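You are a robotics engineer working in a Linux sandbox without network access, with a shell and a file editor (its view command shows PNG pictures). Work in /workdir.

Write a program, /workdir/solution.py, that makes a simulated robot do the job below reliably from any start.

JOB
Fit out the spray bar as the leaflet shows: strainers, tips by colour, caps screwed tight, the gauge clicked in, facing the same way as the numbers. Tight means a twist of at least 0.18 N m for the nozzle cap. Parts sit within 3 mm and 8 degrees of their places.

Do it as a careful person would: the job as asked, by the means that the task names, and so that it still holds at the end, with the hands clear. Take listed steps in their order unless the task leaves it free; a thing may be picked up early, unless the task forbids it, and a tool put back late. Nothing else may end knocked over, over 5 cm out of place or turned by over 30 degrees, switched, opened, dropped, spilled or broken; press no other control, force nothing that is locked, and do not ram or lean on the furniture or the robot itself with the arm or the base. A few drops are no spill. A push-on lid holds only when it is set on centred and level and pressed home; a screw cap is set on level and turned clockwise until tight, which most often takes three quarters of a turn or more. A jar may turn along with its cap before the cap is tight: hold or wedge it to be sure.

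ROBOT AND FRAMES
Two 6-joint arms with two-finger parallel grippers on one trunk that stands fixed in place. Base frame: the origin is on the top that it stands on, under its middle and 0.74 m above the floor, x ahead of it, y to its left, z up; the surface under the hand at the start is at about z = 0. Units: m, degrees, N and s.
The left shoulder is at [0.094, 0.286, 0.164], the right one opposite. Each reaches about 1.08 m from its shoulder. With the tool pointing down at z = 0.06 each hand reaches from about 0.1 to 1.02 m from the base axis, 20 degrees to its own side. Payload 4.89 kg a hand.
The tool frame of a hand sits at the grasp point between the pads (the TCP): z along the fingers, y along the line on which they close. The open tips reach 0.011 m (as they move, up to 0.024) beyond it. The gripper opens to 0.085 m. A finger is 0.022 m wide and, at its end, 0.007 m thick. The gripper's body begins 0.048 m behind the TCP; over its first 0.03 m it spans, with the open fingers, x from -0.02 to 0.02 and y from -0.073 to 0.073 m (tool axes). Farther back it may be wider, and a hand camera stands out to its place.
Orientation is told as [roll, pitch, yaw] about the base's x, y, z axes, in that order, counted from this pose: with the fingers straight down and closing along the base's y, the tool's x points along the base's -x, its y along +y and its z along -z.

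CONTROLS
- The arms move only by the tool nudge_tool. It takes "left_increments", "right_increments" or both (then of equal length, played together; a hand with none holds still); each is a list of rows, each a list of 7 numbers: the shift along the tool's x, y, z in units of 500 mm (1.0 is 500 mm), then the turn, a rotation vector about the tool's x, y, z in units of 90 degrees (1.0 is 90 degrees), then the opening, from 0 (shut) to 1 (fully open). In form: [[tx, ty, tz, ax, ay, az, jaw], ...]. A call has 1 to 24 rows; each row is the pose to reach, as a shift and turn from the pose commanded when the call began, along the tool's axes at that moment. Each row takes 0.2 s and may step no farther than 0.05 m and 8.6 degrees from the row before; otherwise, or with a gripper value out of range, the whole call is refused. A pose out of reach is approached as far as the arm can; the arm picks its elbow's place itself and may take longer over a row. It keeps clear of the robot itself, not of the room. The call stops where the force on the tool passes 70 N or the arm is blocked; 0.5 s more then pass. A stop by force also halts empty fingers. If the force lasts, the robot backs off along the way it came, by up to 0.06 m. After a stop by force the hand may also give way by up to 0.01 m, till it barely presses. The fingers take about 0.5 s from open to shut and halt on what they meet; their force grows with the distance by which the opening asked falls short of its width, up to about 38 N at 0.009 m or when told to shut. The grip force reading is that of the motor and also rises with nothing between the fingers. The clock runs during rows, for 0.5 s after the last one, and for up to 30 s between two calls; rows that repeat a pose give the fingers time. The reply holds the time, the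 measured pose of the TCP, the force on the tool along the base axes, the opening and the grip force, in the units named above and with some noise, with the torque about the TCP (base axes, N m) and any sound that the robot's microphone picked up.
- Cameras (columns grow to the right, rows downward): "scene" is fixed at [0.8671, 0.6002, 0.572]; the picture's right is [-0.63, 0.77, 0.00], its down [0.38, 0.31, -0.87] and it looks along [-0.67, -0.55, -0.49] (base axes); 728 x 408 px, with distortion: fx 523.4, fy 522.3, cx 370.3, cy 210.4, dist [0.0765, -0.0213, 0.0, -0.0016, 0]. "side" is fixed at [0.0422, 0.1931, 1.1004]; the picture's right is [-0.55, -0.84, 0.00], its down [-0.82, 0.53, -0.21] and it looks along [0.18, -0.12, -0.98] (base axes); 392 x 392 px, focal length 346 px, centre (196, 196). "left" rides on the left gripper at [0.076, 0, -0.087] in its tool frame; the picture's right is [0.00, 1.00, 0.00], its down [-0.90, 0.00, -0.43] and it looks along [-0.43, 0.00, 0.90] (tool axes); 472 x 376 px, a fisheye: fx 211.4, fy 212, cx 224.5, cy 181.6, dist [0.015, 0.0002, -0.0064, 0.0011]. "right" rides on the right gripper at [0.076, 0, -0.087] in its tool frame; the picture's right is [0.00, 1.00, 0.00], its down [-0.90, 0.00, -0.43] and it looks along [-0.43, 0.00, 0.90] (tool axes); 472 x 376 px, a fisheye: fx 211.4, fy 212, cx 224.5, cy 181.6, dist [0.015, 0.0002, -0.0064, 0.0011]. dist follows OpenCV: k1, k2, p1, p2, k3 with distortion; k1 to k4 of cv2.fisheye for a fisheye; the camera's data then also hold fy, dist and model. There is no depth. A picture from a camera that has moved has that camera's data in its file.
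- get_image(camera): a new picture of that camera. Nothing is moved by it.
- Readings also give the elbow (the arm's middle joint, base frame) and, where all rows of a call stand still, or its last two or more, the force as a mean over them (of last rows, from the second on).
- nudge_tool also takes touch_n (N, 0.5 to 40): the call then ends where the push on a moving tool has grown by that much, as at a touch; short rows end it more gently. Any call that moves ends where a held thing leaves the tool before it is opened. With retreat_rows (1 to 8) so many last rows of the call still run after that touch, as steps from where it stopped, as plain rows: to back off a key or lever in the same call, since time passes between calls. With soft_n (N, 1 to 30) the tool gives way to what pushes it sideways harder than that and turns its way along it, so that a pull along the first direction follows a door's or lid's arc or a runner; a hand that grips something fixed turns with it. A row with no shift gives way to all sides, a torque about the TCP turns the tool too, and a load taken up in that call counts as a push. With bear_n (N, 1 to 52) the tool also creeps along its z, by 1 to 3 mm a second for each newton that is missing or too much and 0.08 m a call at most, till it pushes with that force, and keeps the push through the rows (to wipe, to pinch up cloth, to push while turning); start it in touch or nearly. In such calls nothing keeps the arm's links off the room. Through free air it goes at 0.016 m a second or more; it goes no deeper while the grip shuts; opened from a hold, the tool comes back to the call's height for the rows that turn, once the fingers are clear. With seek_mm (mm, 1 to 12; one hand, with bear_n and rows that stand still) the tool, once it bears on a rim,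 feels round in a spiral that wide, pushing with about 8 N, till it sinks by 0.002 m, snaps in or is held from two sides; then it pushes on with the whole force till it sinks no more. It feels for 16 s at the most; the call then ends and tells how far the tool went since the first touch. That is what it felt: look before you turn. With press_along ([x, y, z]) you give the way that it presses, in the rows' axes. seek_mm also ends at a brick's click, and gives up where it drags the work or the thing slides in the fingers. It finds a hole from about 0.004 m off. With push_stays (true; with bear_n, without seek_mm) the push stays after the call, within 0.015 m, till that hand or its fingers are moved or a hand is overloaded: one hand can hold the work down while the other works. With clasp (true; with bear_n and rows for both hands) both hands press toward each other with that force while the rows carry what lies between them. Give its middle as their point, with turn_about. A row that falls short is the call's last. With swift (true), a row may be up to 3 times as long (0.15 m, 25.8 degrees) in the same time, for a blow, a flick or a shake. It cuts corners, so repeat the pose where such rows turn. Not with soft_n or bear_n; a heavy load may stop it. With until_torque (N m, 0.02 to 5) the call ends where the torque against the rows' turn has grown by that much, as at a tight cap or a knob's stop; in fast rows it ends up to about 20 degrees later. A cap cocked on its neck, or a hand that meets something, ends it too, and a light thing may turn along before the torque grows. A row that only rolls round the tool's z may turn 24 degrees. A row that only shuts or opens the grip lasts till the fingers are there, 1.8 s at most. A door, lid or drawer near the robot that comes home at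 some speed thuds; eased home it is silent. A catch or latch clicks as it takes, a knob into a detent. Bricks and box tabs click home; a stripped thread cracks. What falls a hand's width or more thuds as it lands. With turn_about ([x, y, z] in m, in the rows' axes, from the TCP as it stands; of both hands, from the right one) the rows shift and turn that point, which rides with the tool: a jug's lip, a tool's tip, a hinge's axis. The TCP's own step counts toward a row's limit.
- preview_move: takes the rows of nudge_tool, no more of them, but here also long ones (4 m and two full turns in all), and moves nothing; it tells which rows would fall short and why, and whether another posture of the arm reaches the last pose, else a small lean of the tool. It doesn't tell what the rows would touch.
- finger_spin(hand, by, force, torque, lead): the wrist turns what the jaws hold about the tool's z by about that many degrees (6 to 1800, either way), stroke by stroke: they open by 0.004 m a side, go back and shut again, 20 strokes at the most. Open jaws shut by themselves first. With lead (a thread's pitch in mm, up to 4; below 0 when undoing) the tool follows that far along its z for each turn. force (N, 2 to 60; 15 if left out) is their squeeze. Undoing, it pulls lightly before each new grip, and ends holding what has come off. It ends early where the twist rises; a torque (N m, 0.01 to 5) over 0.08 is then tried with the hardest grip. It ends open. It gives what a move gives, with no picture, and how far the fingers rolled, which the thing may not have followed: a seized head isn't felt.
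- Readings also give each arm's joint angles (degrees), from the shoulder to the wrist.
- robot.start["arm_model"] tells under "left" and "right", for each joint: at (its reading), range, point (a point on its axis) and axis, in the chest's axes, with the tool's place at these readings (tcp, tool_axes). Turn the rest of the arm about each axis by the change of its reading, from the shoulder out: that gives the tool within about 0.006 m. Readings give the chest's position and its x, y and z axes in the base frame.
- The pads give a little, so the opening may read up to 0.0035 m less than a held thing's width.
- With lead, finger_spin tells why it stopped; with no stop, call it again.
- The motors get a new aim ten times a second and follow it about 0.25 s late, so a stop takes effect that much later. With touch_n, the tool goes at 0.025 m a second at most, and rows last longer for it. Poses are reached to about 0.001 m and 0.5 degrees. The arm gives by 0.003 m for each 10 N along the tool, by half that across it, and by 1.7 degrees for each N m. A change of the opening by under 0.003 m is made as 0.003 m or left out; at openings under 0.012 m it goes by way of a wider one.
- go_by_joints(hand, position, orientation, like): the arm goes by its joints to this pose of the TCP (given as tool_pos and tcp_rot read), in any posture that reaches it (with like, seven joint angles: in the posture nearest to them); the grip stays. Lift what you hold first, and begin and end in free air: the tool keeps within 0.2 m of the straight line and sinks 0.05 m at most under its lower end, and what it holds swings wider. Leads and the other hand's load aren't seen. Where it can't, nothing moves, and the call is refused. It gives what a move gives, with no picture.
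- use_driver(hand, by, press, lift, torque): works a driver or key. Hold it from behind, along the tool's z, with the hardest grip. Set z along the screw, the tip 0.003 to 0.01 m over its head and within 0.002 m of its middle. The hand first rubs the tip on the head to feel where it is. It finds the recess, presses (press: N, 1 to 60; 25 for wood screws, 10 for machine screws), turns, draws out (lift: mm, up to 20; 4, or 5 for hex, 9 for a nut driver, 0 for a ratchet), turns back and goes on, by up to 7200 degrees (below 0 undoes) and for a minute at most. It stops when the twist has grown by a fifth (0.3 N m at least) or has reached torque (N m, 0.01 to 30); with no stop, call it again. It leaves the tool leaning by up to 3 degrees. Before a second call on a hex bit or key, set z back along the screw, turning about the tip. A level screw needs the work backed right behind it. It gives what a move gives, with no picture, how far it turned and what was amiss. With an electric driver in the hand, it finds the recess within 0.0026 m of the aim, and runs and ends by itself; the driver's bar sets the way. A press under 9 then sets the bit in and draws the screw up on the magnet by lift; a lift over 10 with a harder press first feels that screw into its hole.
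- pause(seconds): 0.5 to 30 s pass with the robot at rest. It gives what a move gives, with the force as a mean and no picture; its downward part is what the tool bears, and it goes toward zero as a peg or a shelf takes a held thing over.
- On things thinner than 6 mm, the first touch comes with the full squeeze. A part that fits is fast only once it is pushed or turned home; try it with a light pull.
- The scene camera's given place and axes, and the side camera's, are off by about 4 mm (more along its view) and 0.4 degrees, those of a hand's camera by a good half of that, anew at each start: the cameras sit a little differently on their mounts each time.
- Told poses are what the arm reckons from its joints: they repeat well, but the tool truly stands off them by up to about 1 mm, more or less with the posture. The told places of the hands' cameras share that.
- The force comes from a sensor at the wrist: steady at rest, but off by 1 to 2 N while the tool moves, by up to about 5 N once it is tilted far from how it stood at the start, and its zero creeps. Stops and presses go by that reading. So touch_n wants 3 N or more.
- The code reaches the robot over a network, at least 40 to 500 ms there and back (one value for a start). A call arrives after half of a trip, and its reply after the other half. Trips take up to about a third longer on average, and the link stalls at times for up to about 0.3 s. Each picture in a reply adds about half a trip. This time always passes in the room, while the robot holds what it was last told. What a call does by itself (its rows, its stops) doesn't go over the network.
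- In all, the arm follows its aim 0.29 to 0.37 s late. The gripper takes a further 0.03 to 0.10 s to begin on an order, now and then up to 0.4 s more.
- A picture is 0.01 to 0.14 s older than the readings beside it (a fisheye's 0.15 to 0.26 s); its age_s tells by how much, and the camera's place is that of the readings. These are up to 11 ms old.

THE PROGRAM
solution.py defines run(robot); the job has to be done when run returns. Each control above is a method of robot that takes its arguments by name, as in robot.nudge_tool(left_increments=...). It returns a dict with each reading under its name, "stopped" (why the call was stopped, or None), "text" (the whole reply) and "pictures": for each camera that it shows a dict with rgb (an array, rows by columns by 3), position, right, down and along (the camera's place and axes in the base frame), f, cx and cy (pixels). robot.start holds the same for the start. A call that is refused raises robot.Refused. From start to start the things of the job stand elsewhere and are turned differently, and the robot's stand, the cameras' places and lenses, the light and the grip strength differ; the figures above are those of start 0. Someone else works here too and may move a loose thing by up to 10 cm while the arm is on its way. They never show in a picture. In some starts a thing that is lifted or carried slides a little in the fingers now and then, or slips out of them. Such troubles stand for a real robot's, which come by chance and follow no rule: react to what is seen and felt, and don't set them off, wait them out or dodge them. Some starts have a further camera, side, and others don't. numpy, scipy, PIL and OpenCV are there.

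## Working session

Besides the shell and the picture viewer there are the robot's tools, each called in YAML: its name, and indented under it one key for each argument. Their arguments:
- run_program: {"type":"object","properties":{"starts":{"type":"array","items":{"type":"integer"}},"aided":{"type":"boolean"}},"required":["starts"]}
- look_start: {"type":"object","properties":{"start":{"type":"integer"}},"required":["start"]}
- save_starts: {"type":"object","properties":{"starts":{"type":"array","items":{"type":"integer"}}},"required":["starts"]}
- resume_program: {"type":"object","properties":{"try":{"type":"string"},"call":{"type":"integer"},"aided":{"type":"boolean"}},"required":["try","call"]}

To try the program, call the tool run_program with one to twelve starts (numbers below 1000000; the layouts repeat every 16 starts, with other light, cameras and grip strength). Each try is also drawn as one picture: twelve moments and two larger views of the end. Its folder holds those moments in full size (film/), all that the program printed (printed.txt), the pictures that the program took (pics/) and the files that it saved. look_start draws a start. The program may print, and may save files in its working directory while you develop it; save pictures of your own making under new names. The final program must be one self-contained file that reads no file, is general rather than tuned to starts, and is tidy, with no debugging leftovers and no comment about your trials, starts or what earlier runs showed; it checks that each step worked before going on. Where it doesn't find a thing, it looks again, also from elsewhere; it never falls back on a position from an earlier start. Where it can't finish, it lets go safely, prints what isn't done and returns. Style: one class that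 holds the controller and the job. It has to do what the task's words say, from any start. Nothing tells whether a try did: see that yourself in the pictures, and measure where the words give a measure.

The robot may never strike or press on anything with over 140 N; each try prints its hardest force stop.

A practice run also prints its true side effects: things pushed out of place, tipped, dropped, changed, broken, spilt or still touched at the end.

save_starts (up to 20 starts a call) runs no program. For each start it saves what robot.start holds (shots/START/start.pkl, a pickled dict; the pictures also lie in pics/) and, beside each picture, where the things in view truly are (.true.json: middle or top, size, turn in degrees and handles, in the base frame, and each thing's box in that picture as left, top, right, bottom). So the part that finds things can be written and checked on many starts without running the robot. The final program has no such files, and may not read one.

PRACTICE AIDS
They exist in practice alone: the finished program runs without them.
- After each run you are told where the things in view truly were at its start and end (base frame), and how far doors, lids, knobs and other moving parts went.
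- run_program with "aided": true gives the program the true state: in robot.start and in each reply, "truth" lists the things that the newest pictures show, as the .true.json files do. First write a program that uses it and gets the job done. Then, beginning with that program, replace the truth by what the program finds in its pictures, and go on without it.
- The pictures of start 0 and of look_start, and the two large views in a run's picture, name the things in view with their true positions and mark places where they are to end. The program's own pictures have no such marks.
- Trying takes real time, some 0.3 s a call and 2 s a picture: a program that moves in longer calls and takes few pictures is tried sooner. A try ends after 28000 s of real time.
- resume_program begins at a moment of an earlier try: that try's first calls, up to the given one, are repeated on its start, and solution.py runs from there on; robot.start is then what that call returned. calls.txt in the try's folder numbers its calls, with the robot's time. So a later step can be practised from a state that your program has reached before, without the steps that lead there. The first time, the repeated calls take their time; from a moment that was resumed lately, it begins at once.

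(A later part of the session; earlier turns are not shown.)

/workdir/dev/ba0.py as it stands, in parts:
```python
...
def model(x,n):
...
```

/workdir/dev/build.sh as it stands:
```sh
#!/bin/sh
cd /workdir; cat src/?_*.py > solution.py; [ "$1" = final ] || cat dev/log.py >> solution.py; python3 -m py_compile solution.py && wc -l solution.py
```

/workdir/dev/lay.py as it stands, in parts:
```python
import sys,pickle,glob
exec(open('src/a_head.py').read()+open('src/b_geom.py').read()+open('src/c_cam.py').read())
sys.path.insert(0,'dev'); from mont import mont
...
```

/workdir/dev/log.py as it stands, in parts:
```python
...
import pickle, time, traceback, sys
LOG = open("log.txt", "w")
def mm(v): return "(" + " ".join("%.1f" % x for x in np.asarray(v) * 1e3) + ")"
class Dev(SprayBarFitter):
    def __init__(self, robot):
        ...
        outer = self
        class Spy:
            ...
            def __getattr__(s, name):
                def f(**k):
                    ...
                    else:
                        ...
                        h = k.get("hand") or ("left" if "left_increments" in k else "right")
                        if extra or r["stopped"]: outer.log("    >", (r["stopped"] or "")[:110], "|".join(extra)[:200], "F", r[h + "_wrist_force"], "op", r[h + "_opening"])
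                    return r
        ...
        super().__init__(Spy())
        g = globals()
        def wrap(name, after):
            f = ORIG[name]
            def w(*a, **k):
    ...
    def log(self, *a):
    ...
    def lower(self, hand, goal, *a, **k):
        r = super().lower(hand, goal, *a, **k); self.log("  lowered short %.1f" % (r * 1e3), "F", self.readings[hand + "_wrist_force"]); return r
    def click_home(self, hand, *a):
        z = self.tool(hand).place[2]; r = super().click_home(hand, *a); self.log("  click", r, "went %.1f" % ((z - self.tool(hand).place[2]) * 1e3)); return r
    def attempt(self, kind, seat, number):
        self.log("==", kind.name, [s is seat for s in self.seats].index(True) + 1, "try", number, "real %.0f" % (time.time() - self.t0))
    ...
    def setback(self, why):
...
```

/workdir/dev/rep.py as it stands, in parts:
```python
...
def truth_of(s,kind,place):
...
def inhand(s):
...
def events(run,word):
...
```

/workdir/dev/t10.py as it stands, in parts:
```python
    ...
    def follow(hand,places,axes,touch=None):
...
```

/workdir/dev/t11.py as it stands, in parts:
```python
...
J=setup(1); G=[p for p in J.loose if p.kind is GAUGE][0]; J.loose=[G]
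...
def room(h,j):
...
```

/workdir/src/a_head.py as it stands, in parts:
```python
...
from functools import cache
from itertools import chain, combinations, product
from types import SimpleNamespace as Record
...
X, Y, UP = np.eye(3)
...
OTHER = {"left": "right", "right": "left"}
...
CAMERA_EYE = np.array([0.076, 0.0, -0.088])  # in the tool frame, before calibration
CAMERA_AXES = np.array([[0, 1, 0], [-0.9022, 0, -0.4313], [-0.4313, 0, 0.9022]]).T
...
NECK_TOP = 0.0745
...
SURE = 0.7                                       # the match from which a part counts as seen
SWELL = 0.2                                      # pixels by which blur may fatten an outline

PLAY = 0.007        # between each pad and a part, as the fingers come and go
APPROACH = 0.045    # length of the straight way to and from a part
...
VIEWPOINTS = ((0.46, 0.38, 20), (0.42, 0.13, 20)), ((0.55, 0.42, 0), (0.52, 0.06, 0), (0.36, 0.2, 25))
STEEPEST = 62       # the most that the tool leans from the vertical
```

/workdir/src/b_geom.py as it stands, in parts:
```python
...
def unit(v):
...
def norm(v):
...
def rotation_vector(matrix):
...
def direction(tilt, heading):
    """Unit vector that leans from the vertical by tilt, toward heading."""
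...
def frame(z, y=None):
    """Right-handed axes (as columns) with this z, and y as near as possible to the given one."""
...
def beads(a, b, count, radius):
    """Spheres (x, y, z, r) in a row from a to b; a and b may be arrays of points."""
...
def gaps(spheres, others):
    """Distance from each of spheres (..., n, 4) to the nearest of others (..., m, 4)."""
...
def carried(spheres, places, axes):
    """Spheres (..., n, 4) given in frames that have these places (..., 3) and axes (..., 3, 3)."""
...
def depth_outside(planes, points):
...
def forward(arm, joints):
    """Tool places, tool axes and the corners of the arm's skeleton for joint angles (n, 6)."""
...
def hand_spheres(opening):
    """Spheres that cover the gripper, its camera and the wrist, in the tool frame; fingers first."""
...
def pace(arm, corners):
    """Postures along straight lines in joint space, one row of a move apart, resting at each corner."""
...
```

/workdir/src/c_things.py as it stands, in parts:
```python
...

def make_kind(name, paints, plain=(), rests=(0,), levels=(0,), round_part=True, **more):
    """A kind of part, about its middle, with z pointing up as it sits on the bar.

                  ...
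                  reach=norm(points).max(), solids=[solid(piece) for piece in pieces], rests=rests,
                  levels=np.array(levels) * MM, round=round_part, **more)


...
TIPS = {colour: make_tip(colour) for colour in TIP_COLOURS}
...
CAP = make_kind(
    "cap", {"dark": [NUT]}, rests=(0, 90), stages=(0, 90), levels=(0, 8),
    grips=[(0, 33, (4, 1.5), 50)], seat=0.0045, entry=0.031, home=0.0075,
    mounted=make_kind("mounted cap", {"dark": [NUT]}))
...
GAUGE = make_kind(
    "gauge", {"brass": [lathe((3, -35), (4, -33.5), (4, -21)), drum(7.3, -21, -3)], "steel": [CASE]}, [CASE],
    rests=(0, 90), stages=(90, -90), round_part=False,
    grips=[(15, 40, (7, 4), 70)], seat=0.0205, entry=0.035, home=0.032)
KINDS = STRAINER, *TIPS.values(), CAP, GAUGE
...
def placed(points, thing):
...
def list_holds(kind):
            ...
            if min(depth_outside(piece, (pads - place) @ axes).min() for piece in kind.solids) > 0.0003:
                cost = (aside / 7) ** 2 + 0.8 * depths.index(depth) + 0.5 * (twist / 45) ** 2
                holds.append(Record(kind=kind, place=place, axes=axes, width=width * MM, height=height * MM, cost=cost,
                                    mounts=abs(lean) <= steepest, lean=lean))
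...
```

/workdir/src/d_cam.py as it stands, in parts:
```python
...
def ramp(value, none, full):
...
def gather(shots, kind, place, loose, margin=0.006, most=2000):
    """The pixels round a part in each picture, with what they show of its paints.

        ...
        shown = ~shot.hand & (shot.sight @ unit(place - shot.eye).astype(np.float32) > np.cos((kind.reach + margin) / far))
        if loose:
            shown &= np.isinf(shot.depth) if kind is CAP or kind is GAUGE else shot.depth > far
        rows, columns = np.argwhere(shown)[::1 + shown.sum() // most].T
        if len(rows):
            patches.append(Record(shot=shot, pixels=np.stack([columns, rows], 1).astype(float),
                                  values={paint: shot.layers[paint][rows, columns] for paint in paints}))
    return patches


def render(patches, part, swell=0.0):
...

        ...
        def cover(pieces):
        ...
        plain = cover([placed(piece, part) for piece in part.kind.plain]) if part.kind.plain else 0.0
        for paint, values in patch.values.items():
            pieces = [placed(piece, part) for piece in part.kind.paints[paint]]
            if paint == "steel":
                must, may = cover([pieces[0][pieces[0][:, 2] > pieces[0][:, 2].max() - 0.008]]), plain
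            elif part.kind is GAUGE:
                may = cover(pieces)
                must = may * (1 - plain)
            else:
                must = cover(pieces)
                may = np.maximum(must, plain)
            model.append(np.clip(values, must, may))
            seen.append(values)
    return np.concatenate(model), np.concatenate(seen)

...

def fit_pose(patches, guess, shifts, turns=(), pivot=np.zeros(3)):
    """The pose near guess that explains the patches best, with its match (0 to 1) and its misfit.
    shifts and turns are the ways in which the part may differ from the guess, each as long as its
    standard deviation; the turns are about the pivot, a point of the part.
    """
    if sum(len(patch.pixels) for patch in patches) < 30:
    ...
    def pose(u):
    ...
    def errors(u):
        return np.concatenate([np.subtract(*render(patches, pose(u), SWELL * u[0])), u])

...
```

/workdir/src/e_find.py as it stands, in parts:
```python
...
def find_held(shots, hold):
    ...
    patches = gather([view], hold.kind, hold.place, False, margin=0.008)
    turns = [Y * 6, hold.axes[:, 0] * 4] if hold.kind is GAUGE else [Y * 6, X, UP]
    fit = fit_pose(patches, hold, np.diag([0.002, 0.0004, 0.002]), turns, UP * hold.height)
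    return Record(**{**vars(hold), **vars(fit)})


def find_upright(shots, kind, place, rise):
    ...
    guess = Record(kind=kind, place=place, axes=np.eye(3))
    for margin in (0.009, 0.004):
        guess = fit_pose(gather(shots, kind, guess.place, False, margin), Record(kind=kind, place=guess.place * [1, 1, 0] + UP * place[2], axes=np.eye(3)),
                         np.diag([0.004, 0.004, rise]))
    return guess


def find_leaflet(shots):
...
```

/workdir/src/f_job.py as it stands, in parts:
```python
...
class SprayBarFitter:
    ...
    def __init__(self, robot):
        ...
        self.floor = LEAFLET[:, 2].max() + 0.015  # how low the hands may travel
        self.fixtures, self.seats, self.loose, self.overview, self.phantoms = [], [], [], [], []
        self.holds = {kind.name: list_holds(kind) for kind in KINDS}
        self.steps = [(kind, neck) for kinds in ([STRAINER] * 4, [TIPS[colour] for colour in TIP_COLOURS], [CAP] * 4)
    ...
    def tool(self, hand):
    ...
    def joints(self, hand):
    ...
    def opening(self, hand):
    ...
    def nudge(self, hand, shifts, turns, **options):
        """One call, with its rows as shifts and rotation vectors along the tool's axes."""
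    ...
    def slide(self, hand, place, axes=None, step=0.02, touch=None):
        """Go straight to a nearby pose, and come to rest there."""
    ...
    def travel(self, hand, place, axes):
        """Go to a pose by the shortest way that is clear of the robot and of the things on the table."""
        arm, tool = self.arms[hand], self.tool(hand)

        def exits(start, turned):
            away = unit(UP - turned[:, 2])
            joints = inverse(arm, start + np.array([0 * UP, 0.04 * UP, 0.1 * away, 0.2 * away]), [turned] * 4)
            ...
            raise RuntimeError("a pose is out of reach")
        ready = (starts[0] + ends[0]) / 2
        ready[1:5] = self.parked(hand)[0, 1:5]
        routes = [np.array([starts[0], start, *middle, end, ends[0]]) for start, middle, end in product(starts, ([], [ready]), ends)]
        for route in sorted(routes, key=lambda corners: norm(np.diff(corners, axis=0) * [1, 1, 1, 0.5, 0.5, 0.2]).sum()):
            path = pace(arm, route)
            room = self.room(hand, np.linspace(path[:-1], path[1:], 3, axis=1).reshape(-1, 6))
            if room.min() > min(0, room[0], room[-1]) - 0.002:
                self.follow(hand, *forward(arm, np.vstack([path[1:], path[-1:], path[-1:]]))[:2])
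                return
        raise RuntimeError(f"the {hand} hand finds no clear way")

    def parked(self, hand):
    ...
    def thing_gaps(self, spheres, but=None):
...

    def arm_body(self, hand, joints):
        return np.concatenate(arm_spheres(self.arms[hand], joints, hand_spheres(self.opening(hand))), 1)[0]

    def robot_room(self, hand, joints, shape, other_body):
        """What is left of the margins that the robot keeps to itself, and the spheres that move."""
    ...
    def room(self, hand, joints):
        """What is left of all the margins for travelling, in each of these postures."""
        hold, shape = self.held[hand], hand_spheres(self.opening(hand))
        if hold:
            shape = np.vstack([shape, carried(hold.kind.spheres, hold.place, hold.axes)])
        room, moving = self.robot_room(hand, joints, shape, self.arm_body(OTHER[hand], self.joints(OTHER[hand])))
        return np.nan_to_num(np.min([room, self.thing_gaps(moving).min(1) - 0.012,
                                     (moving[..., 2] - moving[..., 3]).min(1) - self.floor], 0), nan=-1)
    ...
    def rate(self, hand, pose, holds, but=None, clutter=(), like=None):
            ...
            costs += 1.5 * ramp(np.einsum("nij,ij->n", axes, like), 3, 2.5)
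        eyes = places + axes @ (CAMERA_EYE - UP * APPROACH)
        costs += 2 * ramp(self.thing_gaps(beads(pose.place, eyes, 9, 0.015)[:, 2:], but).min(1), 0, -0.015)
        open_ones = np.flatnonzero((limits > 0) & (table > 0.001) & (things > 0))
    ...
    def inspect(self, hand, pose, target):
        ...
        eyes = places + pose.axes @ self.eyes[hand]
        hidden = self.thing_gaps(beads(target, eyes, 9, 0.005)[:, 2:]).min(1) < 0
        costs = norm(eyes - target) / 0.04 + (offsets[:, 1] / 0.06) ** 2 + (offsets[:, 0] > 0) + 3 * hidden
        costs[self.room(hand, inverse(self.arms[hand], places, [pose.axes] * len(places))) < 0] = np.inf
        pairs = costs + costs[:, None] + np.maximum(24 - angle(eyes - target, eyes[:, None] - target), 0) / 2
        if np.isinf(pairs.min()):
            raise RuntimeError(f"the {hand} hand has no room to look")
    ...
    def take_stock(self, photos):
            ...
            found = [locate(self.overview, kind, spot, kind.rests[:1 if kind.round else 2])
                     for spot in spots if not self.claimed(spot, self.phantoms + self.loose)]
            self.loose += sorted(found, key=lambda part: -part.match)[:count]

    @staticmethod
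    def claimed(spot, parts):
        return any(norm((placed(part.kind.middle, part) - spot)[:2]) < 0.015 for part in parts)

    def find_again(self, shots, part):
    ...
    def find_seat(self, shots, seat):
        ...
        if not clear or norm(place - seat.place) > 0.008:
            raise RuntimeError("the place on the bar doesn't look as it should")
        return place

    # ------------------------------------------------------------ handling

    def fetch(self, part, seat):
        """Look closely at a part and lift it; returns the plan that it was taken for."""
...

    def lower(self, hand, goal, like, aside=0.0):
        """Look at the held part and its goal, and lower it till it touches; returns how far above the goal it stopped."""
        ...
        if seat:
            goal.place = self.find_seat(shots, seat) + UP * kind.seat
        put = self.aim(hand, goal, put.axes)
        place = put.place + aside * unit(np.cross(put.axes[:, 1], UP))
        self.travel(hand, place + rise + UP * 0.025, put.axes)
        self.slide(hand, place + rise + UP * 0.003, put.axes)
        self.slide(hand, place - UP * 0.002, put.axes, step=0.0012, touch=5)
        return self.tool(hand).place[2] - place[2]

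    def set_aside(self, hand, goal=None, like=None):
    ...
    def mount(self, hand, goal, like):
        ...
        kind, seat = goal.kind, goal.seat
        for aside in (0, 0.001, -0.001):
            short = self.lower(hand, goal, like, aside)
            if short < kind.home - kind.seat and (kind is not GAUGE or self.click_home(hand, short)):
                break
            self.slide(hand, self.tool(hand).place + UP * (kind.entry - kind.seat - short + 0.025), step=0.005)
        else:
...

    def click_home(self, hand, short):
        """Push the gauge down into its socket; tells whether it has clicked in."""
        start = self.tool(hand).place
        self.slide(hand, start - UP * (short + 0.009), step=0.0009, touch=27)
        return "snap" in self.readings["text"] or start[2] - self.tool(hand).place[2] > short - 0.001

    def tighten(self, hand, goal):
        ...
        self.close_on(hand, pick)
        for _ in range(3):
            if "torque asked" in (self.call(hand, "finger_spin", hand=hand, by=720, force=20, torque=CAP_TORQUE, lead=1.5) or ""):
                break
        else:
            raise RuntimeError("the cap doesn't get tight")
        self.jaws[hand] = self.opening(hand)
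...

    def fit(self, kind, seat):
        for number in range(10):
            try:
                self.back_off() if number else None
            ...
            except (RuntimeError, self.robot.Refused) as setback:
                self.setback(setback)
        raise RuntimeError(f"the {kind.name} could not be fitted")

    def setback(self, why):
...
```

```bash
cd /workdir && export OMP_NUM_THREADS=1 && cat >> dev/t11.py <<'EOF'
q=np.linspace([13,10,122,119,117,117],[9,20,110,118,118,113],9).astype(float)
shape=hand_spheres(0.054); room,mv=J.robot_room('right',q,shape,J.arm_body('left',J.joints('left')))
print(room.round(3)); g=J.thing_gaps(mv); print(g.min(1).round(3),g.argmin(1),len(shape)); print((mv[...,2]-mv[...,3]).min(1).round(3))
k=g.min(1).argmin(); s=mv[k,g[k].argmin()]; print(s.round(3),[(depth_outside(f,s[:3])-s[3]).round(3) for f in J.fixtures],[s.place.round(3) for s in J.seats])
print(forward(J.arms['right'],q)[0].round(3))
EOF
python3 dev/t11.py | tail -16
```

```text
  room 72 0.0138 0.0023 -0.0214 64 [ 13.  10. 122. 119. 117. 117.] [  9.  20. 110. 118. 118. 113.]
  room 78 0.0138 0.0023 -0.0214 70 [ 13.  10. 122. 119. 117. 117.] [  9.  20. 110. 118. 118. 113.]
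the right hand finds no clear way
[0.035 0.036 0.038 0.04  0.041 0.042 0.042 0.042 0.042]
[0.024 0.015 0.005 0.    0.003 0.005 0.008 0.011 0.014] [23 23 23 23 23 23 23 23 23] 31
[0.065 0.065 0.065 0.064 0.063 0.063 0.061 0.06  0.059]
[ 0.516 -0.189  0.136  0.027] [np.float64(0.0), np.float64(0.174), np.float64(0.148), np.float64(0.166), np.float64(0.252), np.float64(0.252)] [array([0.298, 0.135, 0.074]), array([0.298, 0.07 , 0.074]), array([0.298, 0.005, 0.074]), array([ 0.298, -0.06 ,  0.074]), array([ 0.298, -0.122,  0.074])]
[[ 0.458 -0.303  0.088]
 [ 0.47  -0.305  0.087]
 [ 0.481 -0.307  0.087]
 [ 0.493 -0.309  0.087]
 [ 0.504 -0.311  0.086]
 [ 0.516 -0.313  0.085]
 [ 0.527 -0.316  0.084]
 [ 0.539 -0.319  0.083]
 [ 0.55  -0.322  0.081]]
```

```bash
cd /workdir && export OMP_NUM_THREADS=1 && cat dev/t9.py; cat dev/load.py; cut -c1-230 runs/011_start0/log.txt | sed -n 151,260p | grep -v "inspect\|plan"
```

```text
exec(open('/workdir/dev/rep.py').read())
runs=sys.argv[1:]
EV=[]
for run in runs:
    first=True
    for n,l in events(run,''):
        if 'closed op' in l: first=True
        if 'held d' in l and first: first=False; EV.append((run,n))
seen={}
for run,n in EV:
    ss=[shot(run,n),shot(run,n+1)]; h=ss[0].hold; key=(run,h.kind.name,h.lean); seen[key]=seen.get(key,0)+1
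    if seen[key]>1: continue
    f=find_held(ss,h); t=truth_of(ss[1],h.kind,inhand(ss[1]).place); tool=ss[1].tool
    print(run[4:],n,h.kind.name[:6],'lean',h.lean,'d',((f.place-h.place)*1e3).round(1),'turn',rotation_vector(f.axes@h.axes.T).round(1),'m%.2f'%f.match,'T',(((np.array(t['centre'])-tool.place)@tool.axes-h.place)*1e3).round(1),t['tilt'])
import sys,pickle,glob,time,json
sys.path.insert(0,'/workdir/dev')
exec(''.join(open(f).read() for f in sorted(glob.glob('/workdir/src/?_*.py')) if 'c_cam' not in f))
from mont import mont
  489 c257   lowered short 0.7 F [-0.4, -0.4, 1.1]
  496 c263   upright mounted tip (300.9 -109.4 84.1) m0.98 d (1.0 -0.1 0.6) TRUE-est (0.1 -0.6 -0.1) t0 y26
  496 c263 == cap 1 try 0 real 647
  509 c269   locate cap (199.4 -384.8 17.6) t0 h0 m0.98 TRUE-est (-0.4 0.8 0.4) t0 y-96
  517 c272   closed op 33.6 off (0.3 0.1 0.5)
  526 c277   held d (0.7 0.0 -0.4) turn [0.  0.1 0. ] m0.89 tilt 0.2 TRUE-old(tool) (0.2 0.1 -0.0) t0 y-96
  526 c277   upright mounted tip (300.2 84.1 83.2) m0.97 d (0.3 0.0 -0.6) TRUE-est (-0.2 -0.1 0.8) t0 y-61
  535 c281     > stopped in row 3 (right hand): the force on the tool changed by as much as was asked; the commanded pose now l  F [-2.2, 6.5, 1.1] op 0.0331
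  536 c281   lowered short 1.8 F [-2.2, 6.5, 1.1]
  545 c287   upright mounted cap (300.1 84.7 80.0) m0.86 d (-0.2 0.6 1.6) TRUE-est (-0.1 0.3 -1.0) t0 y-93
  553 c290   closed op 33.1 off (0.8 0.5 0.2)
  553 c291     >  fingers rolled: 720.0|strokes: 6 F [-0.4, -0.5, -0.6] op 0.0499
  604 c292     > the twist at the wrist rose to the torque asked for fingers rolled: 373.0|strokes: 5 F [0.4, -1.4, -0.1] op 0.0492
  645 c294 == cap 2 try 0 real 831
  651 c298   locate cap (182.3 -167.6 9.6) t0 h0 m0.95 TRUE-est (-0.3 -0.4 0.4) t0 y21
  659 c301   closed op 33.6 off (0.4 0.6 0.0)
  667 c306   held d (0.8 0.1 0.1) turn [-0.2 -0.9 -0.1] m0.92 tilt 1.3 TRUE-old(tool) (0.6 0.0 -0.1) t0 y111
  667 c306   upright mounted tip (300.7 21.3 83.4) m0.92 d (0.7 2.2 -0.4) TRUE-est (0.3 -0.3 0.6) t0 y25
  670 c309     > stopped in row 21 (right hand): the force on the tool changed by as much as was asked; the commanded pose now   F [0.2, -2.3, -0.2] op 0.0336
  675 c309   lowered short 8.2 F [0.2, -2.3, -0.2]
  682 c314   held d (0.2 -0.0 -0.2) turn [-0.1 -0.5 -0. ] m0.92 tilt 0.5 TRUE-old(tool) (0.1 -0.4 0.6) t1 y111
  682 c314   upright mounted tip (300.9 21.4 83.2) m0.92 d (0.9 2.3 -0.6) TRUE-est (0.1 -0.4 0.8) t0 y25
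  686 c317     > stopped in row 24 (right hand): the force on the tool changed by as much as was asked; the commanded pose now   F [-0.2, -2.9, 0.7] op 0.0336
  691 c317   lowered short 5.3 F [-0.2, -2.9, 0.7]
  698 c322   held d (0.1 0.0 -0.1) turn [-0.1 -0.5 -0. ] m0.92 tilt 0.7 TRUE-old(tool) (-0.8 -0.1 0.7) t1 y111
  698 c322   upright mounted tip (300.1 21.4 83.3) m0.92 d (0.2 2.3 -0.5) TRUE-est (-0.1 -0.4 0.7) t0 y25
  702 c325     > stopped in row 24 (right hand): the force on the tool changed by as much as was asked; the commanded pose now   F [0.8, -1.4, 0.0] op 0.0336
  708 c325   lowered short 5.4 F [0.8, -1.4, 0.0]
  711 c326 !! SETBACK the cap doesn't go in
  717 c331   held d (0.3 -0.1 -0.2) turn [ 0.3 -0.7  0.1] m0.92 tilt 0.9 TRUE-old(tool) (-0.5 0.2 0.2) t2 y65
  721 c334     > stopped in row 13 (right hand): the force on the tool changed by as much as was asked; the commanded pose now   F [-0.6, -0.7, 0.9] op 0.0336
  724 c334   lowered short 1.3 F [-0.6, -0.7, 0.9]
  728 c336 == cap 2 try 1 real 941
  740 c341   locate cap (410.1 121.1 9.6) t0 h0 m0.97 TRUE-est (-0.1 -0.1 0.4) t0 y65
  748 c344   closed op 33.6 off (-0.0 -0.3 0.6)
  754 c349   held d (-0.1 -0.0 0.1) turn [ 0.  -0.3 -0. ] m0.97 tilt 0.7 TRUE-old(tool) (-0.1 0.3 0.2) t1 y34
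  754 c349   upright mounted tip (300.9 20.6 84.1) m0.91 d (0.9 1.5 0.3) TRUE-est (-0.9 0.4 -0.1) t0 y25
  758 c352     > stopped in row 24 (left hand): the force on the tool changed by as much as was asked; the commanded pose now l  F [-2.1, 0.1, -0.1] op 0.0331
  764 c352   lowered short 0.3 F [-2.1, 0.1, -0.1]
  771 c358   upright mounted cap (299.8 19.2 81.7) m0.82 d (-1.1 -1.4 2.4) TRUE-est (0.2 0.8 -2.7) t0 y32
  779 c361   closed op 33.1 off (-0.1 -0.4 0.7)
  779 c362     >  fingers rolled: 720.0|strokes: 5 F [-0.3, -0.4, -0.2] op 0.0499
  821 c363     > the twist at the wrist rose to the torque asked for fingers rolled: 369.0|strokes: 5 F [-0.2, -0.1, 0.1] op 0.0492
  862 c365 == cap 3 try 0 real 1111
  876 c371   locate cap (276.7 -343.5 17.5) t0 h0 m0.98 TRUE-est (0.3 -0.5 0.5) t0 y-85
  884 c374   closed op 33.6 off (-0.2 0.4 -0.3)
  900 c381   held d (-0.1 -0.2 -0.3) turn [ 0.1  1.2 -0. ] m0.99 tilt 1.2 TRUE-old(tool) (-0.3 0.7 -0.4) t0 y-116
  900 c381   upright mounted tip (300.5 -44.3 84.1) m0.94 d (0.5 1.6 0.3) TRUE-est (0.5 -0.7 -0.1) t0 y-139
  910 c385     > stopped in row 3 (right hand): the force on the tool changed by as much as was asked; the commanded pose now l  F [-0.5, -0.4, -0.1] op 0.0331
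  911 c385   lowered short 0.0 F [-0.5, -0.4, -0.1]
  919 c391   upright mounted cap (300.4 -44.7 79.5) m0.90 d (-0.1 -0.4 0.2) TRUE-est (-0.4 -0.3 -0.5) t0 y-118
  927 c394   closed op 33.1 off (-0.1 -0.1 0.3)
  927 c395     >  fingers rolled: 720.0|strokes: 5 F [-0.4, -1.7, -0.9] op 0.0499
  970 c396     > the twist at the wrist rose to the torque asked for fingers rolled: 353.0|strokes: 5 F [-0.6, -1.4, -0.8] op 0.0492
 1012 c398 == cap 4 try 0 real 1277
 1018 c402   locate cap (258.6 -403.1 17.6) t0 h0 m0.98 TRUE-est (0.4 0.1 0.4) t0 y-74
 1026 c405   closed op 34.0 off (0.6 -0.2 0.5)
 1035 c410   held d (1.2 0.1 -0.2) turn [-0.2  0.  -0.2] m0.90 tilt 0.4 TRUE-old(tool) (0.7 0.0 0.8) t0 y16
 1035 c410   upright mounted tip (301.3 -109.5 83.6) m0.97 d (1.4 1.4 -0.2) TRUE-est (-0.3 -0.5 0.4) t0 y26
 1038 c413     > stopped in row 23 (right hand): the force on the tool changed by as much as was asked; the commanded pose now   F [-1.4, -0.9, 1.9] op 0.034
 1044 c413   lowered short 6.1 F [-1.4, -0.9, 1.9]
 1051 c418   held d (0.2 -0.1 -0.3) turn [-0.   0.4 -0. ] m0.90 tilt 0.6 TRUE-old(tool) (-0.7 0.2 1.6) t1 y16
 1051 c418   upright mounted tip (301.0 -109.4 84.0) m0.96 d (1.1 1.6 0.2) TRUE-est (-0.0 -0.6 0.0) t0 y25
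 1054 c421     > stopped in row 20 (right hand): the force on the tool changed by as much as was asked; the commanded pose now   F [-0.9, -1.5, 0.7] op 0.034
 1059 c421   lowered short 9.2 F [-0.9, -1.5, 0.7]
 1066 c426   held d (0.3 0.1 -0.6) turn [-0.2 -0.2 -0.1] m0.90 tilt 0.5 TRUE-old(tool) (-0.7 -0.4 1.1) t0 y16
 1066 c426   upright mounted tip (301.1 -109.2 83.9) m0.96 d (1.1 1.7 0.1) TRUE-est (-0.1 0.2 0.1) t0 y26
 1075 c430     > stopped in row 2 (right hand): the force on the tool changed by as much as was asked; the commanded pose now l  F [-1.9, -1.0, 1.7] op 0.034
 1077 c430   lowered short 2.4 F [-1.9, -1.0, 1.7]
 1085 c436   upright mounted cap (300.3 -110.3 80.6) m0.84 d (-0.7 -1.2 1.5) TRUE-est (-0.3 0.3 -1.6) t0 y16
 1093 c439   closed op 34.0 off (-0.3 0.1 1.1)
 1093 c440     >  fingers rolled: 720.0|strokes: 5 F [0.0, -1.2, -0.5] op 0.0508
 1135 c441     > the twist at the wrist rose to the torque asked for fingers rolled: 376.0|strokes: 5 F [-0.3, -2.1, -0.7] op 0.0513
 1184 c443 == gauge 5 try 0 real 1541
 1193 c448   locate gauge (449.5 -80.9 10.9) t90 h51 m0.93 TRUE-est (-0.5 -1.1 0.1) t90 y140
 1193 c448   dial [ 0.  0. -1.] True
 1201 c451   closed op 38.9 off (0.0 -0.2 0.1)
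```

```bash
cd /workdir && export OMP_NUM_THREADS=1 && cat > dev/t9.py <<'EOF'
exec(open('/workdir/dev/rep.py').read())
runs=sys.argv[1:]
EV=[]
for run in runs:
    first=True
    for n,l in events(run,''):
        if 'closed op' in l: first=True
        if 'held d' in l and first: first=False; EV.append((run,n))
D=[]
for run,n in EV:
    ss=[shot(run,n),shot(run,n+1)]; h=ss[0].hold
    t=truth_of(ss[1],h.kind,inhand(ss[1]).place); tool=ss[1].tool
    D.append((run,n,ss,h,(np.array(t['centre'])-tool.place)@tool.axes,t))
def fh(shots,hold,sw,sg,sx,lean):
    global SWELL
    shot = shots[0]
    layers = {paint: np.min([other.layers[paint] for other in shots], 0) for paint in hold.kind.paints}
    view = Record(lens=shot.lens, eye=(shot.eye - shot.tool.place) @ shot.tool.axes, axes=CAMERA_AXES, sight=shot.sight @ shot.tool.axes, hand=shot.fingers, layers=layers)
    patches = gather([view], hold.kind, hold.place, False, margin=0.008)
    g=unit(shot.tool.axes[2]*[1,0,1]); SWELL=sw
    turns = [Y * lean, hold.axes[:, 0] * 4] if hold.kind is GAUGE else [Y * lean]
    return fit_pose(patches, hold, [g*sg,np.cross(Y,g)*sx,Y*0.0002], turns, UP * hold.height)
for cfg in [(0.2,2e-3,2e-3,6),(1,3e-3,5e-4,2),(1,1e-3,2e-4,1),(1,3e-4,3e-4,1),(1,1e-9,1e-9,1e-9)]:
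    E={}
    for run,n,ss,h,T,t in D:
        f=fh(ss,h,*cfg); A=ss[1].tool.axes; ax=A@f.axes[:,2]
        tip=f.place-f.axes[:,2]*0.012; ttip=T-h.axes[:,2]*0.012
        E.setdefault(h.kind.name[-3:],[]).append([norm((A@(tip-ttip))[:2])*1e3,abs((A@(f.place-T))[2])*1e3,norm(rotation_vector(f.axes@h.axes.T)),f.match,f.misfit])
    print(cfg)
    for k,v in E.items(): v=np.array(v); print('  ',k,len(v),'xy %.2f/%.2f z %.2f/%.2f turn %.1f/%.1f match %.2f/%.2f misfit %.0f/%.0f'%(v[:,0].mean(),v[:,0].max(),v[:,1].mean(),v[:,1].max(),v[:,2].mean(),v[:,2].max(),v[:,3].mean(),v[:,3].min(),v[:,4].mean(),v[:,4].max()))
EOF
time python3 dev/t9.py 011_start0 011_start1 011_start8
```

```text
(0.2, 0.002, 0.002, 6)
   ner 15 xy 1.50/3.60 z 2.60/4.21 turn 4.3/11.4 match 0.94/0.89 misfit 33/76
   tip 13 xy 3.04/4.71 z 2.19/3.91 turn 6.3/11.9 match 0.95/0.89 misfit 41/78
   cap 23 xy 0.53/0.89 z 0.77/1.93 turn 1.7/3.6 match 0.94/0.87 misfit 84/164
   uge 2 xy 0.89/0.95 z 0.83/1.16 turn 1.2/1.8 match 0.75/0.54 misfit 1/1
(1, 0.003, 0.0005, 2)
   ner 15 xy 0.47/0.85 z 1.14/3.58 turn 0.2/0.7 match 0.93/0.88 misfit 26/71
   tip 13 xy 0.67/1.34 z 0.53/1.64 turn 0.4/1.1 match 0.93/0.87 misfit 33/64
   cap 23 xy 0.52/0.97 z 0.67/1.74 turn 0.4/0.7 match 0.94/0.87 misfit 84/164
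   uge 2 xy 0.56/0.80 z 0.75/0.86 turn 0.7/0.9 match 0.74/0.53 misfit 1/1
(1, 0.001, 0.0002, 1)
   ner 15 xy 0.49/0.80 z 0.62/1.83 turn 0.1/0.4 match 0.93/0.88 misfit 27/75
   tip 13 xy 0.62/1.23 z 0.51/1.74 turn 0.1/0.3 match 0.93/0.87 misfit 33/66
   cap 23 xy 0.56/1.08 z 0.55/1.51 turn 0.1/0.4 match 0.94/0.87 misfit 85/169
   uge 2 xy 0.52/0.68 z 0.82/1.14 turn 0.5/0.7 match 0.74/0.51 misfit 1/1
(1, 0.0003, 0.0003, 1)
   ner 15 xy 0.49/0.97 z 0.38/0.77 turn 0.2/0.7 match 0.93/0.88 misfit 28/72
   tip 13 xy 0.58/1.07 z 0.40/1.31 turn 0.1/0.3 match 0.93/0.87 misfit 34/67
   cap 23 xy 0.44/0.93 z 0.40/1.04 turn 0.2/0.4 match 0.94/0.87 misfit 86/167
   uge 2 xy 0.51/0.68 z 0.69/1.21 turn 0.4/0.6 match 0.73/0.51 misfit 1/2
(1, 1e-09, 1e-09, 1e-09)
   ner 15 xy 0.55/0.95 z 0.42/0.95 turn 0.0/0.0 match 0.92/0.86 misfit 32/86
   tip 13 xy 0.64/1.30 z 0.45/1.22 turn 0.0/0.0 match 0.93/0.87 misfit 37/74
   cap 23 xy 0.62/1.15 z 0.44/1.07 turn 0.0/0.0 match 0.93/0.86 misfit 88/177
   uge 2 xy 0.50/0.61 z 0.61/1.21 turn 0.3/0.4 match 0.73/0.49 misfit 2/3
real	0m39.011s
user	0m36.719s
sys	0m1.972s
```

```bash
cd /workdir && export OMP_NUM_THREADS=1 && python3 - <<'EOF'
import re
def sub(f,a,b,n=1):
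    s=open(f).read(); assert s.count(a)>=1,(f,a); open(f,'w').write(s.replace(a,b) if n==0 else s.replace(a,b,n))
sub('src/a_head.py','from itertools import chain, combinations, product','from itertools import chain, product')
sub('src/a_head.py','SWELL = 0.2                                      # pixels by which blur may fatten an outline\n','')
# gather: masks per paint
sub('src/d_cam.py','''        if loose:
            shown &= np.isinf(shot.depth) if kind is CAP or kind is GAUGE else shot.depth > far
        rows, columns = np.argwhere(shown)[::1 + shown.sum() // most].T
        if len(rows):
            patches.append(Record(shot=shot, pixels=np.stack([columns, rows], 1).astype(float),
                                  values={paint: shot.layers[paint][rows, columns] for paint in paints}))
''','''        for paint in paints:
            limit = np.inf if paint in ("dark", "steel") else far  # these look like the fixtures and the robot
            clear = shown & (shot.depth >= limit) if loose else shown
            rows, columns = np.argwhere(clear)[::1 + clear.sum() // most].T
            if len(rows):
                patches.append(Record(shot=shot, paint=paint, pixels=np.stack([columns, rows], 1).astype(float),
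                                      values=shot.layers[paint][rows, columns]))
''')
sub('src/d_cam.py','''        for paint, values in patch.values.items():
            pieces = [placed(piece, part) for piece in part.kind.paints[paint]]
            if paint == "steel":
                must, may = cover([pieces[0][pieces[0][:, 2] > pieces[0][:, 2].max() - 0.008]]), plain
            elif part.kind is GAUGE:
                may = cover(pieces)
                must = may * (1 - plain)
            else:
                must = cover(pieces)
                may = np.maximum(must, plain)
            model.append(np.clip(values, must, may))
            seen.append(values)
''','''        pieces = [placed(piece, part) for piece in part.kind.paints[patch.paint]]
        if patch.paint == "steel":
            must, may = cover([pieces[0][pieces[0][:, 2] > pieces[0][:, 2].max() - 0.008]]), plain
        elif part.kind is GAUGE:
            may = cover(pieces)
            must = may * (1 - plain)
        else:
            must = cover(pieces)
            may = np.maximum(must, plain)
        model.append(np.clip(patch.values, must, may))
        seen.append(patch.values)
''')
sub('src/d_cam.py','def fit_pose(patches, guess, shifts, turns=(), pivot=np.zeros(3)):','def fit_pose(patches, guess, shifts, turns=(), pivot=np.zeros(3), swell=0.2):')
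sub('src/d_cam.py','''    standard deviation; the turns are about the pivot, a point of the part.
''','''    standard deviation; the turns are about the pivot, a point of the part. swell is the number of
    pixels by which blur may have fattened the outline.
''')
sub('src/d_cam.py','SWELL * u[0]','swell * u[0]')
sub('src/e_find.py','''    turns = [Y * 6, hold.axes[:, 0] * 4] if hold.kind is GAUGE else [Y * 6, X, UP]
    fit = fit_pose(patches, hold, np.diag([0.002, 0.0004, 0.002]), turns, UP * hold.height)
    return Record(**{**vars(hold), **vars(fit)})
''','''    twist = [hold.axes[:, 0] * 4] if hold.kind is GAUGE else []
    firm, slid = [fit_pose(patches, hold, np.diag([shift, 0.0003, shift]), [Y * lean, *twist], UP * hold.height, swell=1.0)
                  for shift, lean in ((0.0003, 1), (0.003, 6))]
    return Record(**{**vars(hold), **vars(slid if slid.misfit < 0.6 * firm.misfit - 5 else firm)}, )
''')
sub('src/e_find.py','''    for margin in (0.009, 0.004):
        guess = fit_pose(gather(shots, kind, guess.place, False, margin), Record(kind=kind, place=guess.place * [1, 1, 0] + UP * place[2], axes=np.eye(3)),
                         np.diag([0.004, 0.004, rise]))
    return guess
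''','''    for margin in (0.009, 0.004):
        patches = gather(shots, kind, guess.place, False, margin)
        guess.place = np.append(guess.place[:2], place[2])
        guess = fit_pose(patches, guess, np.diag([0.004, 0.004, rise]))
    return guess
''')
J='src/f_job.py'
sub(J,'''        self.fixtures, self.seats, self.loose, self.overview, self.phantoms = [], [], [], [], []
''','''        self.fixtures, self.seats, self.loose, self.overview = [], [], [], []
        self.phantoms = []                        # parts that were listed, but not there on a closer look
        self.course, self.shunned = None, []      # the tool's axes as last asked for, and those that led to setbacks
''')
sub(J,'''        arm, tool = self.arms[hand], self.tool(hand)

''','''        arm, tool = self.arms[hand], self.tool(hand)
        self.course = axes

''')
sub(J,'''        ready = (starts[0] + ends[0]) / 2
        ready[1:5] = self.parked(hand)[0, 1:5]
        routes = [np.array([starts[0], start, *middle, end, ends[0]]) for start, middle, end in product(starts, ([], [ready]), ends)]
        for route in sorted(routes, key=lambda corners: norm(np.diff(corners, axis=0) * [1, 1, 1, 0.5, 0.5, 0.2]).sum()):
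            path = pace(arm, route)
            room = self.room(hand, np.linspace(path[:-1], path[1:], 3, axis=1).reshape(-1, 6))
            if room.min() > min(0, room[0], room[-1]) - 0.002:
                self.follow(hand, *forward(arm, np.vstack([path[1:], path[-1:], path[-1:]]))[:2])
                return
        raise RuntimeError(f"the {hand} hand finds no clear way")
''','''        middle = (starts[-1] + ends[-1]) / 2
        ready = np.hstack([middle[:1], self.parked(hand)[0, 1:5], middle[5:]])
        detours = [[middle + way * size] for way in np.vstack([np.eye(6), -np.eye(6)]) for size in (10, 30)]
        for middles in ([[], [ready]], detours):
            routes = [np.array([starts[0], start, *between, end, ends[0]])
                      for start, between, end in product(starts, middles, ends)]
            for route in sorted(routes, key=lambda corners: norm(np.diff(corners, axis=0) * JOINT_WEIGHTS).sum()):
                path = pace(arm, route)
                room = self.room(hand, np.linspace(path[:-1], path[1:], 3, axis=1).reshape(-1, 6))
                if room.min() > min(0, room[0], room[-1]) - 0.002:
                    self.follow(hand, *forward(arm, np.vstack([path[1:], path[-1:], path[-1:]]))[:2])
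                    return
        raise RuntimeError(f"the {hand} hand finds no clear way")
''')
sub('src/a_head.py','STEEPEST = 62 ','JOINT_WEIGHTS = (1, 1, 1, 0.5, 0.5, 0.2)  # of each joint\'s turn in the length of a way\nSTEEPEST = 62 ')
sub(J,'''        eyes = places + axes @ (CAMERA_EYE - UP * APPROACH)
''','''        for shunned in self.shunned:
            costs += 1.5 * ramp(np.einsum("nij,ij->n", axes, shunned), 2, 3)
        eyes = places + axes @ (CAMERA_EYE - UP * APPROACH)
''')
sub(J,'''        hidden = self.thing_gaps(beads(target, eyes, 9, 0.005)[:, 2:]).min(1) < 0
        costs = norm(eyes - target) / 0.04 + (offsets[:, 1] / 0.06) ** 2 + (offsets[:, 0] > 0) + 3 * hidden
''','''        hidden = self.thing_gaps(beads(target, eyes, 9, 0.005)[:, 2:]).min(1) < 0
        fingers = carried(self.shape(hand), places, pose.axes)
        covered = ramp(gaps(beads(target, eyes, 16, 0.0)[:, :10], fingers).min(1), 0.012, 0)
        costs = norm(eyes - target) / 0.04 + (offsets[:, 1] / 0.06) ** 2 + (offsets[:, 0] > 0) + 3 * hidden + 4 * covered
''')
sub(J,'''        hold, shape = self.held[hand], hand_spheres(self.opening(hand))
        if hold:
            shape = np.vstack([shape, carried(hold.kind.spheres, hold.place, hold.axes)])
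        room, moving = self.robot_room(hand, joints, shape, self.arm_body(OTHER[hand], self.joints(OTHER[hand])))
''','''        other_body = self.arm_body(OTHER[hand], self.joints(OTHER[hand]))
        room, moving = self.robot_room(hand, joints, self.shape(hand), other_body)
''')
sub(J,'''    def arm_body(self, hand, joints):
''','''    def shape(self, hand):
        """Spheres that cover a hand and what it holds, in the tool frame."""
        hold, spheres = self.held[hand], hand_spheres(self.opening(hand))
        return np.vstack([spheres, carried(hold.kind.spheres, hold.place, hold.axes)]) if hold else spheres

    def arm_body(self, hand, joints):
''')
sub(J,'''                     for spot in spots if not self.claimed(spot, self.phantoms + self.loose)]
            self.loose += sorted(found, key=lambda part: -part.match)[:count]
''','''                     for spot in spots if not self.claimed(spot, self.loose)]
            for part in found:
                part.match -= 0.2 * self.claimed(placed(kind.middle, part), self.phantoms)
            self.loose += sorted(found, key=lambda part: -part.match)[:count]
''')
sub(J,'''        return any(norm((placed(part.kind.middle, part) - spot)[:2]) < 0.015 for part in parts)
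''','''        """How many of these parts lie at a spot."""
        return sum(norm((placed(part.kind.middle, part) - spot)[:2]) < 0.015 for part in parts)
''')
sub(J,'''            raise RuntimeError("the place on the bar doesn't look as it should")
        return place
''','''            raise RuntimeError("the place on the bar doesn't look as it should")
        if not seat.top:
            seat.place = np.append(place[:2], NECK_TOP)
        # A tip has play on its strainer, and the cap has to meet the neck.
        return seat.place + (place - seat.place) * (0.35 if seat.top in TIPS.values() else 1) * [1, 1, 0]
''')
sub(J,'''    def lower(self, hand, goal, like, aside=0.0):''','''    def lower(self, hand, goal, like):''')
sub(J,'''        place = put.place + aside * unit(np.cross(put.axes[:, 1], UP))
        self.travel(hand, place + rise + UP * 0.025, put.axes)
        self.slide(hand, place + rise + UP * 0.003, put.axes)
        self.slide(hand, place - UP * 0.002, put.axes, step=0.0012, touch=5)
        return self.tool(hand).place[2] - place[2]
''','''        place = put.place + self.mischief(goal)
        self.travel(hand, place + rise + UP * 0.025, put.axes)
        self.slide(hand, place + rise + UP * 0.003, put.axes)
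        self.slide(hand, place - UP * 0.002, put.axes, step=0.0012, touch=5)
        if seat and self.tool(hand).place[2] - place[2] > kind.home - kind.seat:
            self.feel_in(hand, kind.push)
        return self.tool(hand).place[2] - place[2]

    def mischief(self, goal):
        return 0

    def feel_in(self, hand, force):
        """Feel round for the hole under the held part, and push it in."""
        down = -self.tool(hand).axes[2]
        self.nudge(hand, np.zeros((2, 3)), np.zeros((2, 3)), bear_n=force, seek_mm=4, press_along=down.tolist())
''')
sub(J,'''        for aside in (0, 0.001, -0.001):
            short = self.lower(hand, goal, like, aside)
            if short < kind.home - kind.seat and (kind is not GAUGE or self.click_home(hand, short)):
                break
''','''        for _ in range(3):
            short = self.lower(hand, goal, like)
            if short < kind.home - kind.seat and (kind is not GAUGE or self.holds_fast(hand)):
                break
''')
sub(J,'''    def click_home(self, hand, short):
        """Push the gauge down into its socket; tells whether it has clicked in."""
        start = self.tool(hand).place
        self.slide(hand, start - UP * (short + 0.009), step=0.0009, touch=27)
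        return "snap" in self.readings["text"] or start[2] - self.tool(hand).place[2] > short - 0.001
''','''    def holds_fast(self, hand):
        """Whether the gauge was heard to click in, or else withstands a light pull."""
        return "snap" in self.readings["text"] or self.slide(hand, self.tool(hand).place + UP * 0.005, step=0.0005, touch=5)
''')
sub(J,'''                self.setback(setback)
''','''                self.setback(setback)
                self.shunned.append(self.course)
''')
sub(J,'''    def fit(self, kind, seat):
''','''    def fit(self, kind, seat):
        self.shunned = []
''')
T='src/c_things.py'
sub(T,'def make_kind(name, paints, plain=(), rests=(0,), levels=(0,), round_part=True, **more):','def make_kind(name, paints, plain=(), rests=(0,), levels=(0,), round_part=True, push=8, **more):')
sub(T,'round=round_part, **more)','round=round_part, push=push, **more)')
sub(T,'seat=0.0205, entry=0.035, home=0.032)','seat=0.0205, entry=0.035, home=0.0235, push=30)')
sub(T,'+ 0.5 * (twist / 45) ** 2\n','+ 0.5 * (twist / 45) ** 2\n')
L='dev/log.py'
sub(L,'''    def click_home(self, hand, *a):
        z = self.tool(hand).place[2]; r = super().click_home(hand, *a); self.log("  click", r, "went %.1f" % ((z - self.tool(hand).place[2]) * 1e3)); return r
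''','''    def feel_in(self, hand, *a):
        p = self.tool(hand).place; super().feel_in(hand, *a); self.log("  felt went", mm(self.tool(hand).place - p))
    def holds_fast(self, hand):
        r = super().holds_fast(hand); self.log("  fast", r); return r
    def mischief(self, goal):
        if not goal.seat or not MISCHIEF or getattr(goal, "teased", 0): return 0
        goal.teased = 1; a = np.random.uniform(0, 360); self.log("  mischief %.0f" % a); return direction(90, a) * MISCHIEF
''')
sub(L,'(r["stopped"] or "")[:110]','(r["stopped"] or "").replace("the force on the tool changed by as much as was asked; the commanded pose now lies", "TOUCH")[:(40 if "changed by as" in (r["stopped"] or "") else 300)]')
sub(L,'''        g = globals()
''','''        g = globals()
        if STEPS: self.steps = [self.steps[k] for k in STEPS]
''')
sub(L,'LOG = open("log.txt", "w")\n','LOG = open("log.txt", "w")\nSTEPS = [0, 1, 4, 8, 12]; MISCHIEF = 0.0022\n')
EOF
grep -n "in TIPS.values" src/f_job.py; dev/build.sh; python3 dev/t10.py; python3 dev/t9.py 2>&1 | tail -1; cat dev/t2.py
```

```text
362:        return seat.place + (place - seat.place) * (0.35 if seat.top in TIPS.values() else 1) * [1, 1, 0]
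1391 solution.py
r c3.9(1.4,2.3,0.3) lean-60 w40 tilt30>60 [[ 10.  20. 122. 130. 118. 114.]]
follow 17 [[ 13.  10. 122. 119. 117. 117.]] [0.0138]
follow 15 [[  9.  20. 110. 118. 118. 113.]] [0.0023]
(1, 1e-09, 1e-09, 1e-09)
exec(open('/workdir/dev/dry.py').read().split("if __name__")[0])
for s in map(int,sys.argv[1:]):
    J=setup(s); TT=J.loose; shots=J.overview; t0=time.time(); print('==',s,end=' ')
    for kind in KINDS[::-1]:
        out=[]; n=sum(k is kind for k,_ in J.steps)
        for spot in find_spots(shots,kind.paint,kind.radius,0.016,n+3):
            p=locate(shots,kind,spot,kind.rests[:1 if kind.round else 2])
            T=min([t for t in TT if t.kind.name[-3:]==kind.name[-3:]],key=lambda t:norm(t.place-p.place)); e=norm(T.place-p.place)*1e3
            tl=angle(p.axes[:,2],T.axes[:,2])
            out.append(('%.2f'%p.match+(' e%.0f'%e if e>4 else '')+(' a%.0f/%d'%(tl,T.tilt) if tl>12 else '')) if e<20 else '[%.2f]'%p.match)
        print(kind.name[:3].upper(),' '.join(out),end=' ')
    print(' t',round(time.time()-t0,1))
```

```bash
cd /workdir && export OMP_NUM_THREADS=1 && python3 - <<'EOF'
def sub(f,a,b):
    s=open(f).read(); assert s.count(a)==1,(f,a); open(f,'w').write(s.replace(a,b))
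J='src/f_job.py'
sub(J,'''        # A tip has play on its strainer, and the cap has to meet the neck.
        return seat.place + (place - seat.place) * (0.35 if seat.top in TIPS.values() else 1) * [1, 1, 0]
''','''        return np.append(place[:2], NECK_TOP)
''')
sub(J,'''            goal.place = self.find_seat(shots, seat) + UP * kind.seat
''','''            share = 0.35 if kind is CAP else 1  # a tip has play, and its cap has to meet the neck
            goal.place = share * self.find_seat(shots, seat) + (1 - share) * seat.place + UP * kind.seat
''')
EOF
dev/build.sh; (python3 dev/t2.py 0 2 3 4 > v/a.txt 2>&1 &  python3 dev/t2.py 6 9 11 14 > v/b.txt 2>&1; wait); cat v/a.txt v/b.txt
```

```text
1391 solution.py
== 0 GAU [0.82] 0.98 CAP 0.96 0.94 0.96 0.94 [0.48] [0.62] [0.61] GRE 0.86 YEL 0.86 a108/108 [0.76] RED 0.90 0.93 STR 0.89 0.87 0.85 0.83 [0.42] [0.43] [0.44]  t 5.8
== 2 GAU 0.97 [0.74] CAP 0.97 0.95 0.96 0.96 [0.64] [0.64] [0.83] GRE 0.93 e4 YEL [0.79] 0.82 RED 0.88 0.89 STR 0.82 e11 a80/80 0.87 0.82 0.81 [0.41] [0.42] [0.45]  t 6.2
== 3 GAU [0.73] 0.89 CAP 0.97 0.97 0.96 0.96 [0.46] [0.70] [0.62] GRE 0.85 YEL 0.87 a41/41 [0.08] RED 0.92 0.89 STR 0.85 0.85 0.89 e4 0.84 e5 [0.44] [0.41] [0.44]  t 5.9
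== 4 GAU [0.33] 0.97 CAP 0.98 0.97 0.97 0.96 [0.63] [0.63] [0.43] GRE 0.84 YEL 0.84 [0.78] RED 0.94 e4 0.87 e6 STR 0.73 e8 a81/80 0.86 0.89 0.84 [0.40] [0.43] [0.45]  t 5.8
== 6 GAU [0.32] 0.95 a180/90 CAP 0.97 0.95 0.96 0.94 [0.56] [0.62] [0.62] GRE 0.84 YEL 0.82 [0.73] RED 0.93 0.88 STR 0.83 0.90 0.85 0.83 [0.43] [0.38] [0.44]  t 5.5
== 9 GAU [0.33] 0.91 CAP 0.94 0.93 e11 0.92 e4 0.94 e5 [0.62] [0.68] [0.55] GRE 0.82 YEL [0.77] 0.81 RED 0.92 0.87 STR 0.86 0.83 e7 0.89 0.82 e4 [0.42] [0.41] [0.44]  t 5.0
== 11 GAU [0.32] 0.88 CAP 0.97 e4 0.93 0.95 0.95 e5 [0.70] [0.62] [0.62] GRE 0.82 e7 YEL 0.85 [0.66] RED 0.87 e4 a108/108 0.87 e7 STR 0.83 e10 a80/80 0.86 0.87 0.88 [0.41] [0.44] [0.44]  t 4.1
== 14 GAU [0.82] 0.97 CAP 0.96 0.97 0.96 0.95 [0.63] [0.55] [0.62] GRE 0.88 YEL 0.88 e7 a41/41 [0.76] RED 0.90 0.94 e4 STR 0.87 0.87 0.85 0.85 [0.41] [0.43] [0.44]  t 5.0
```

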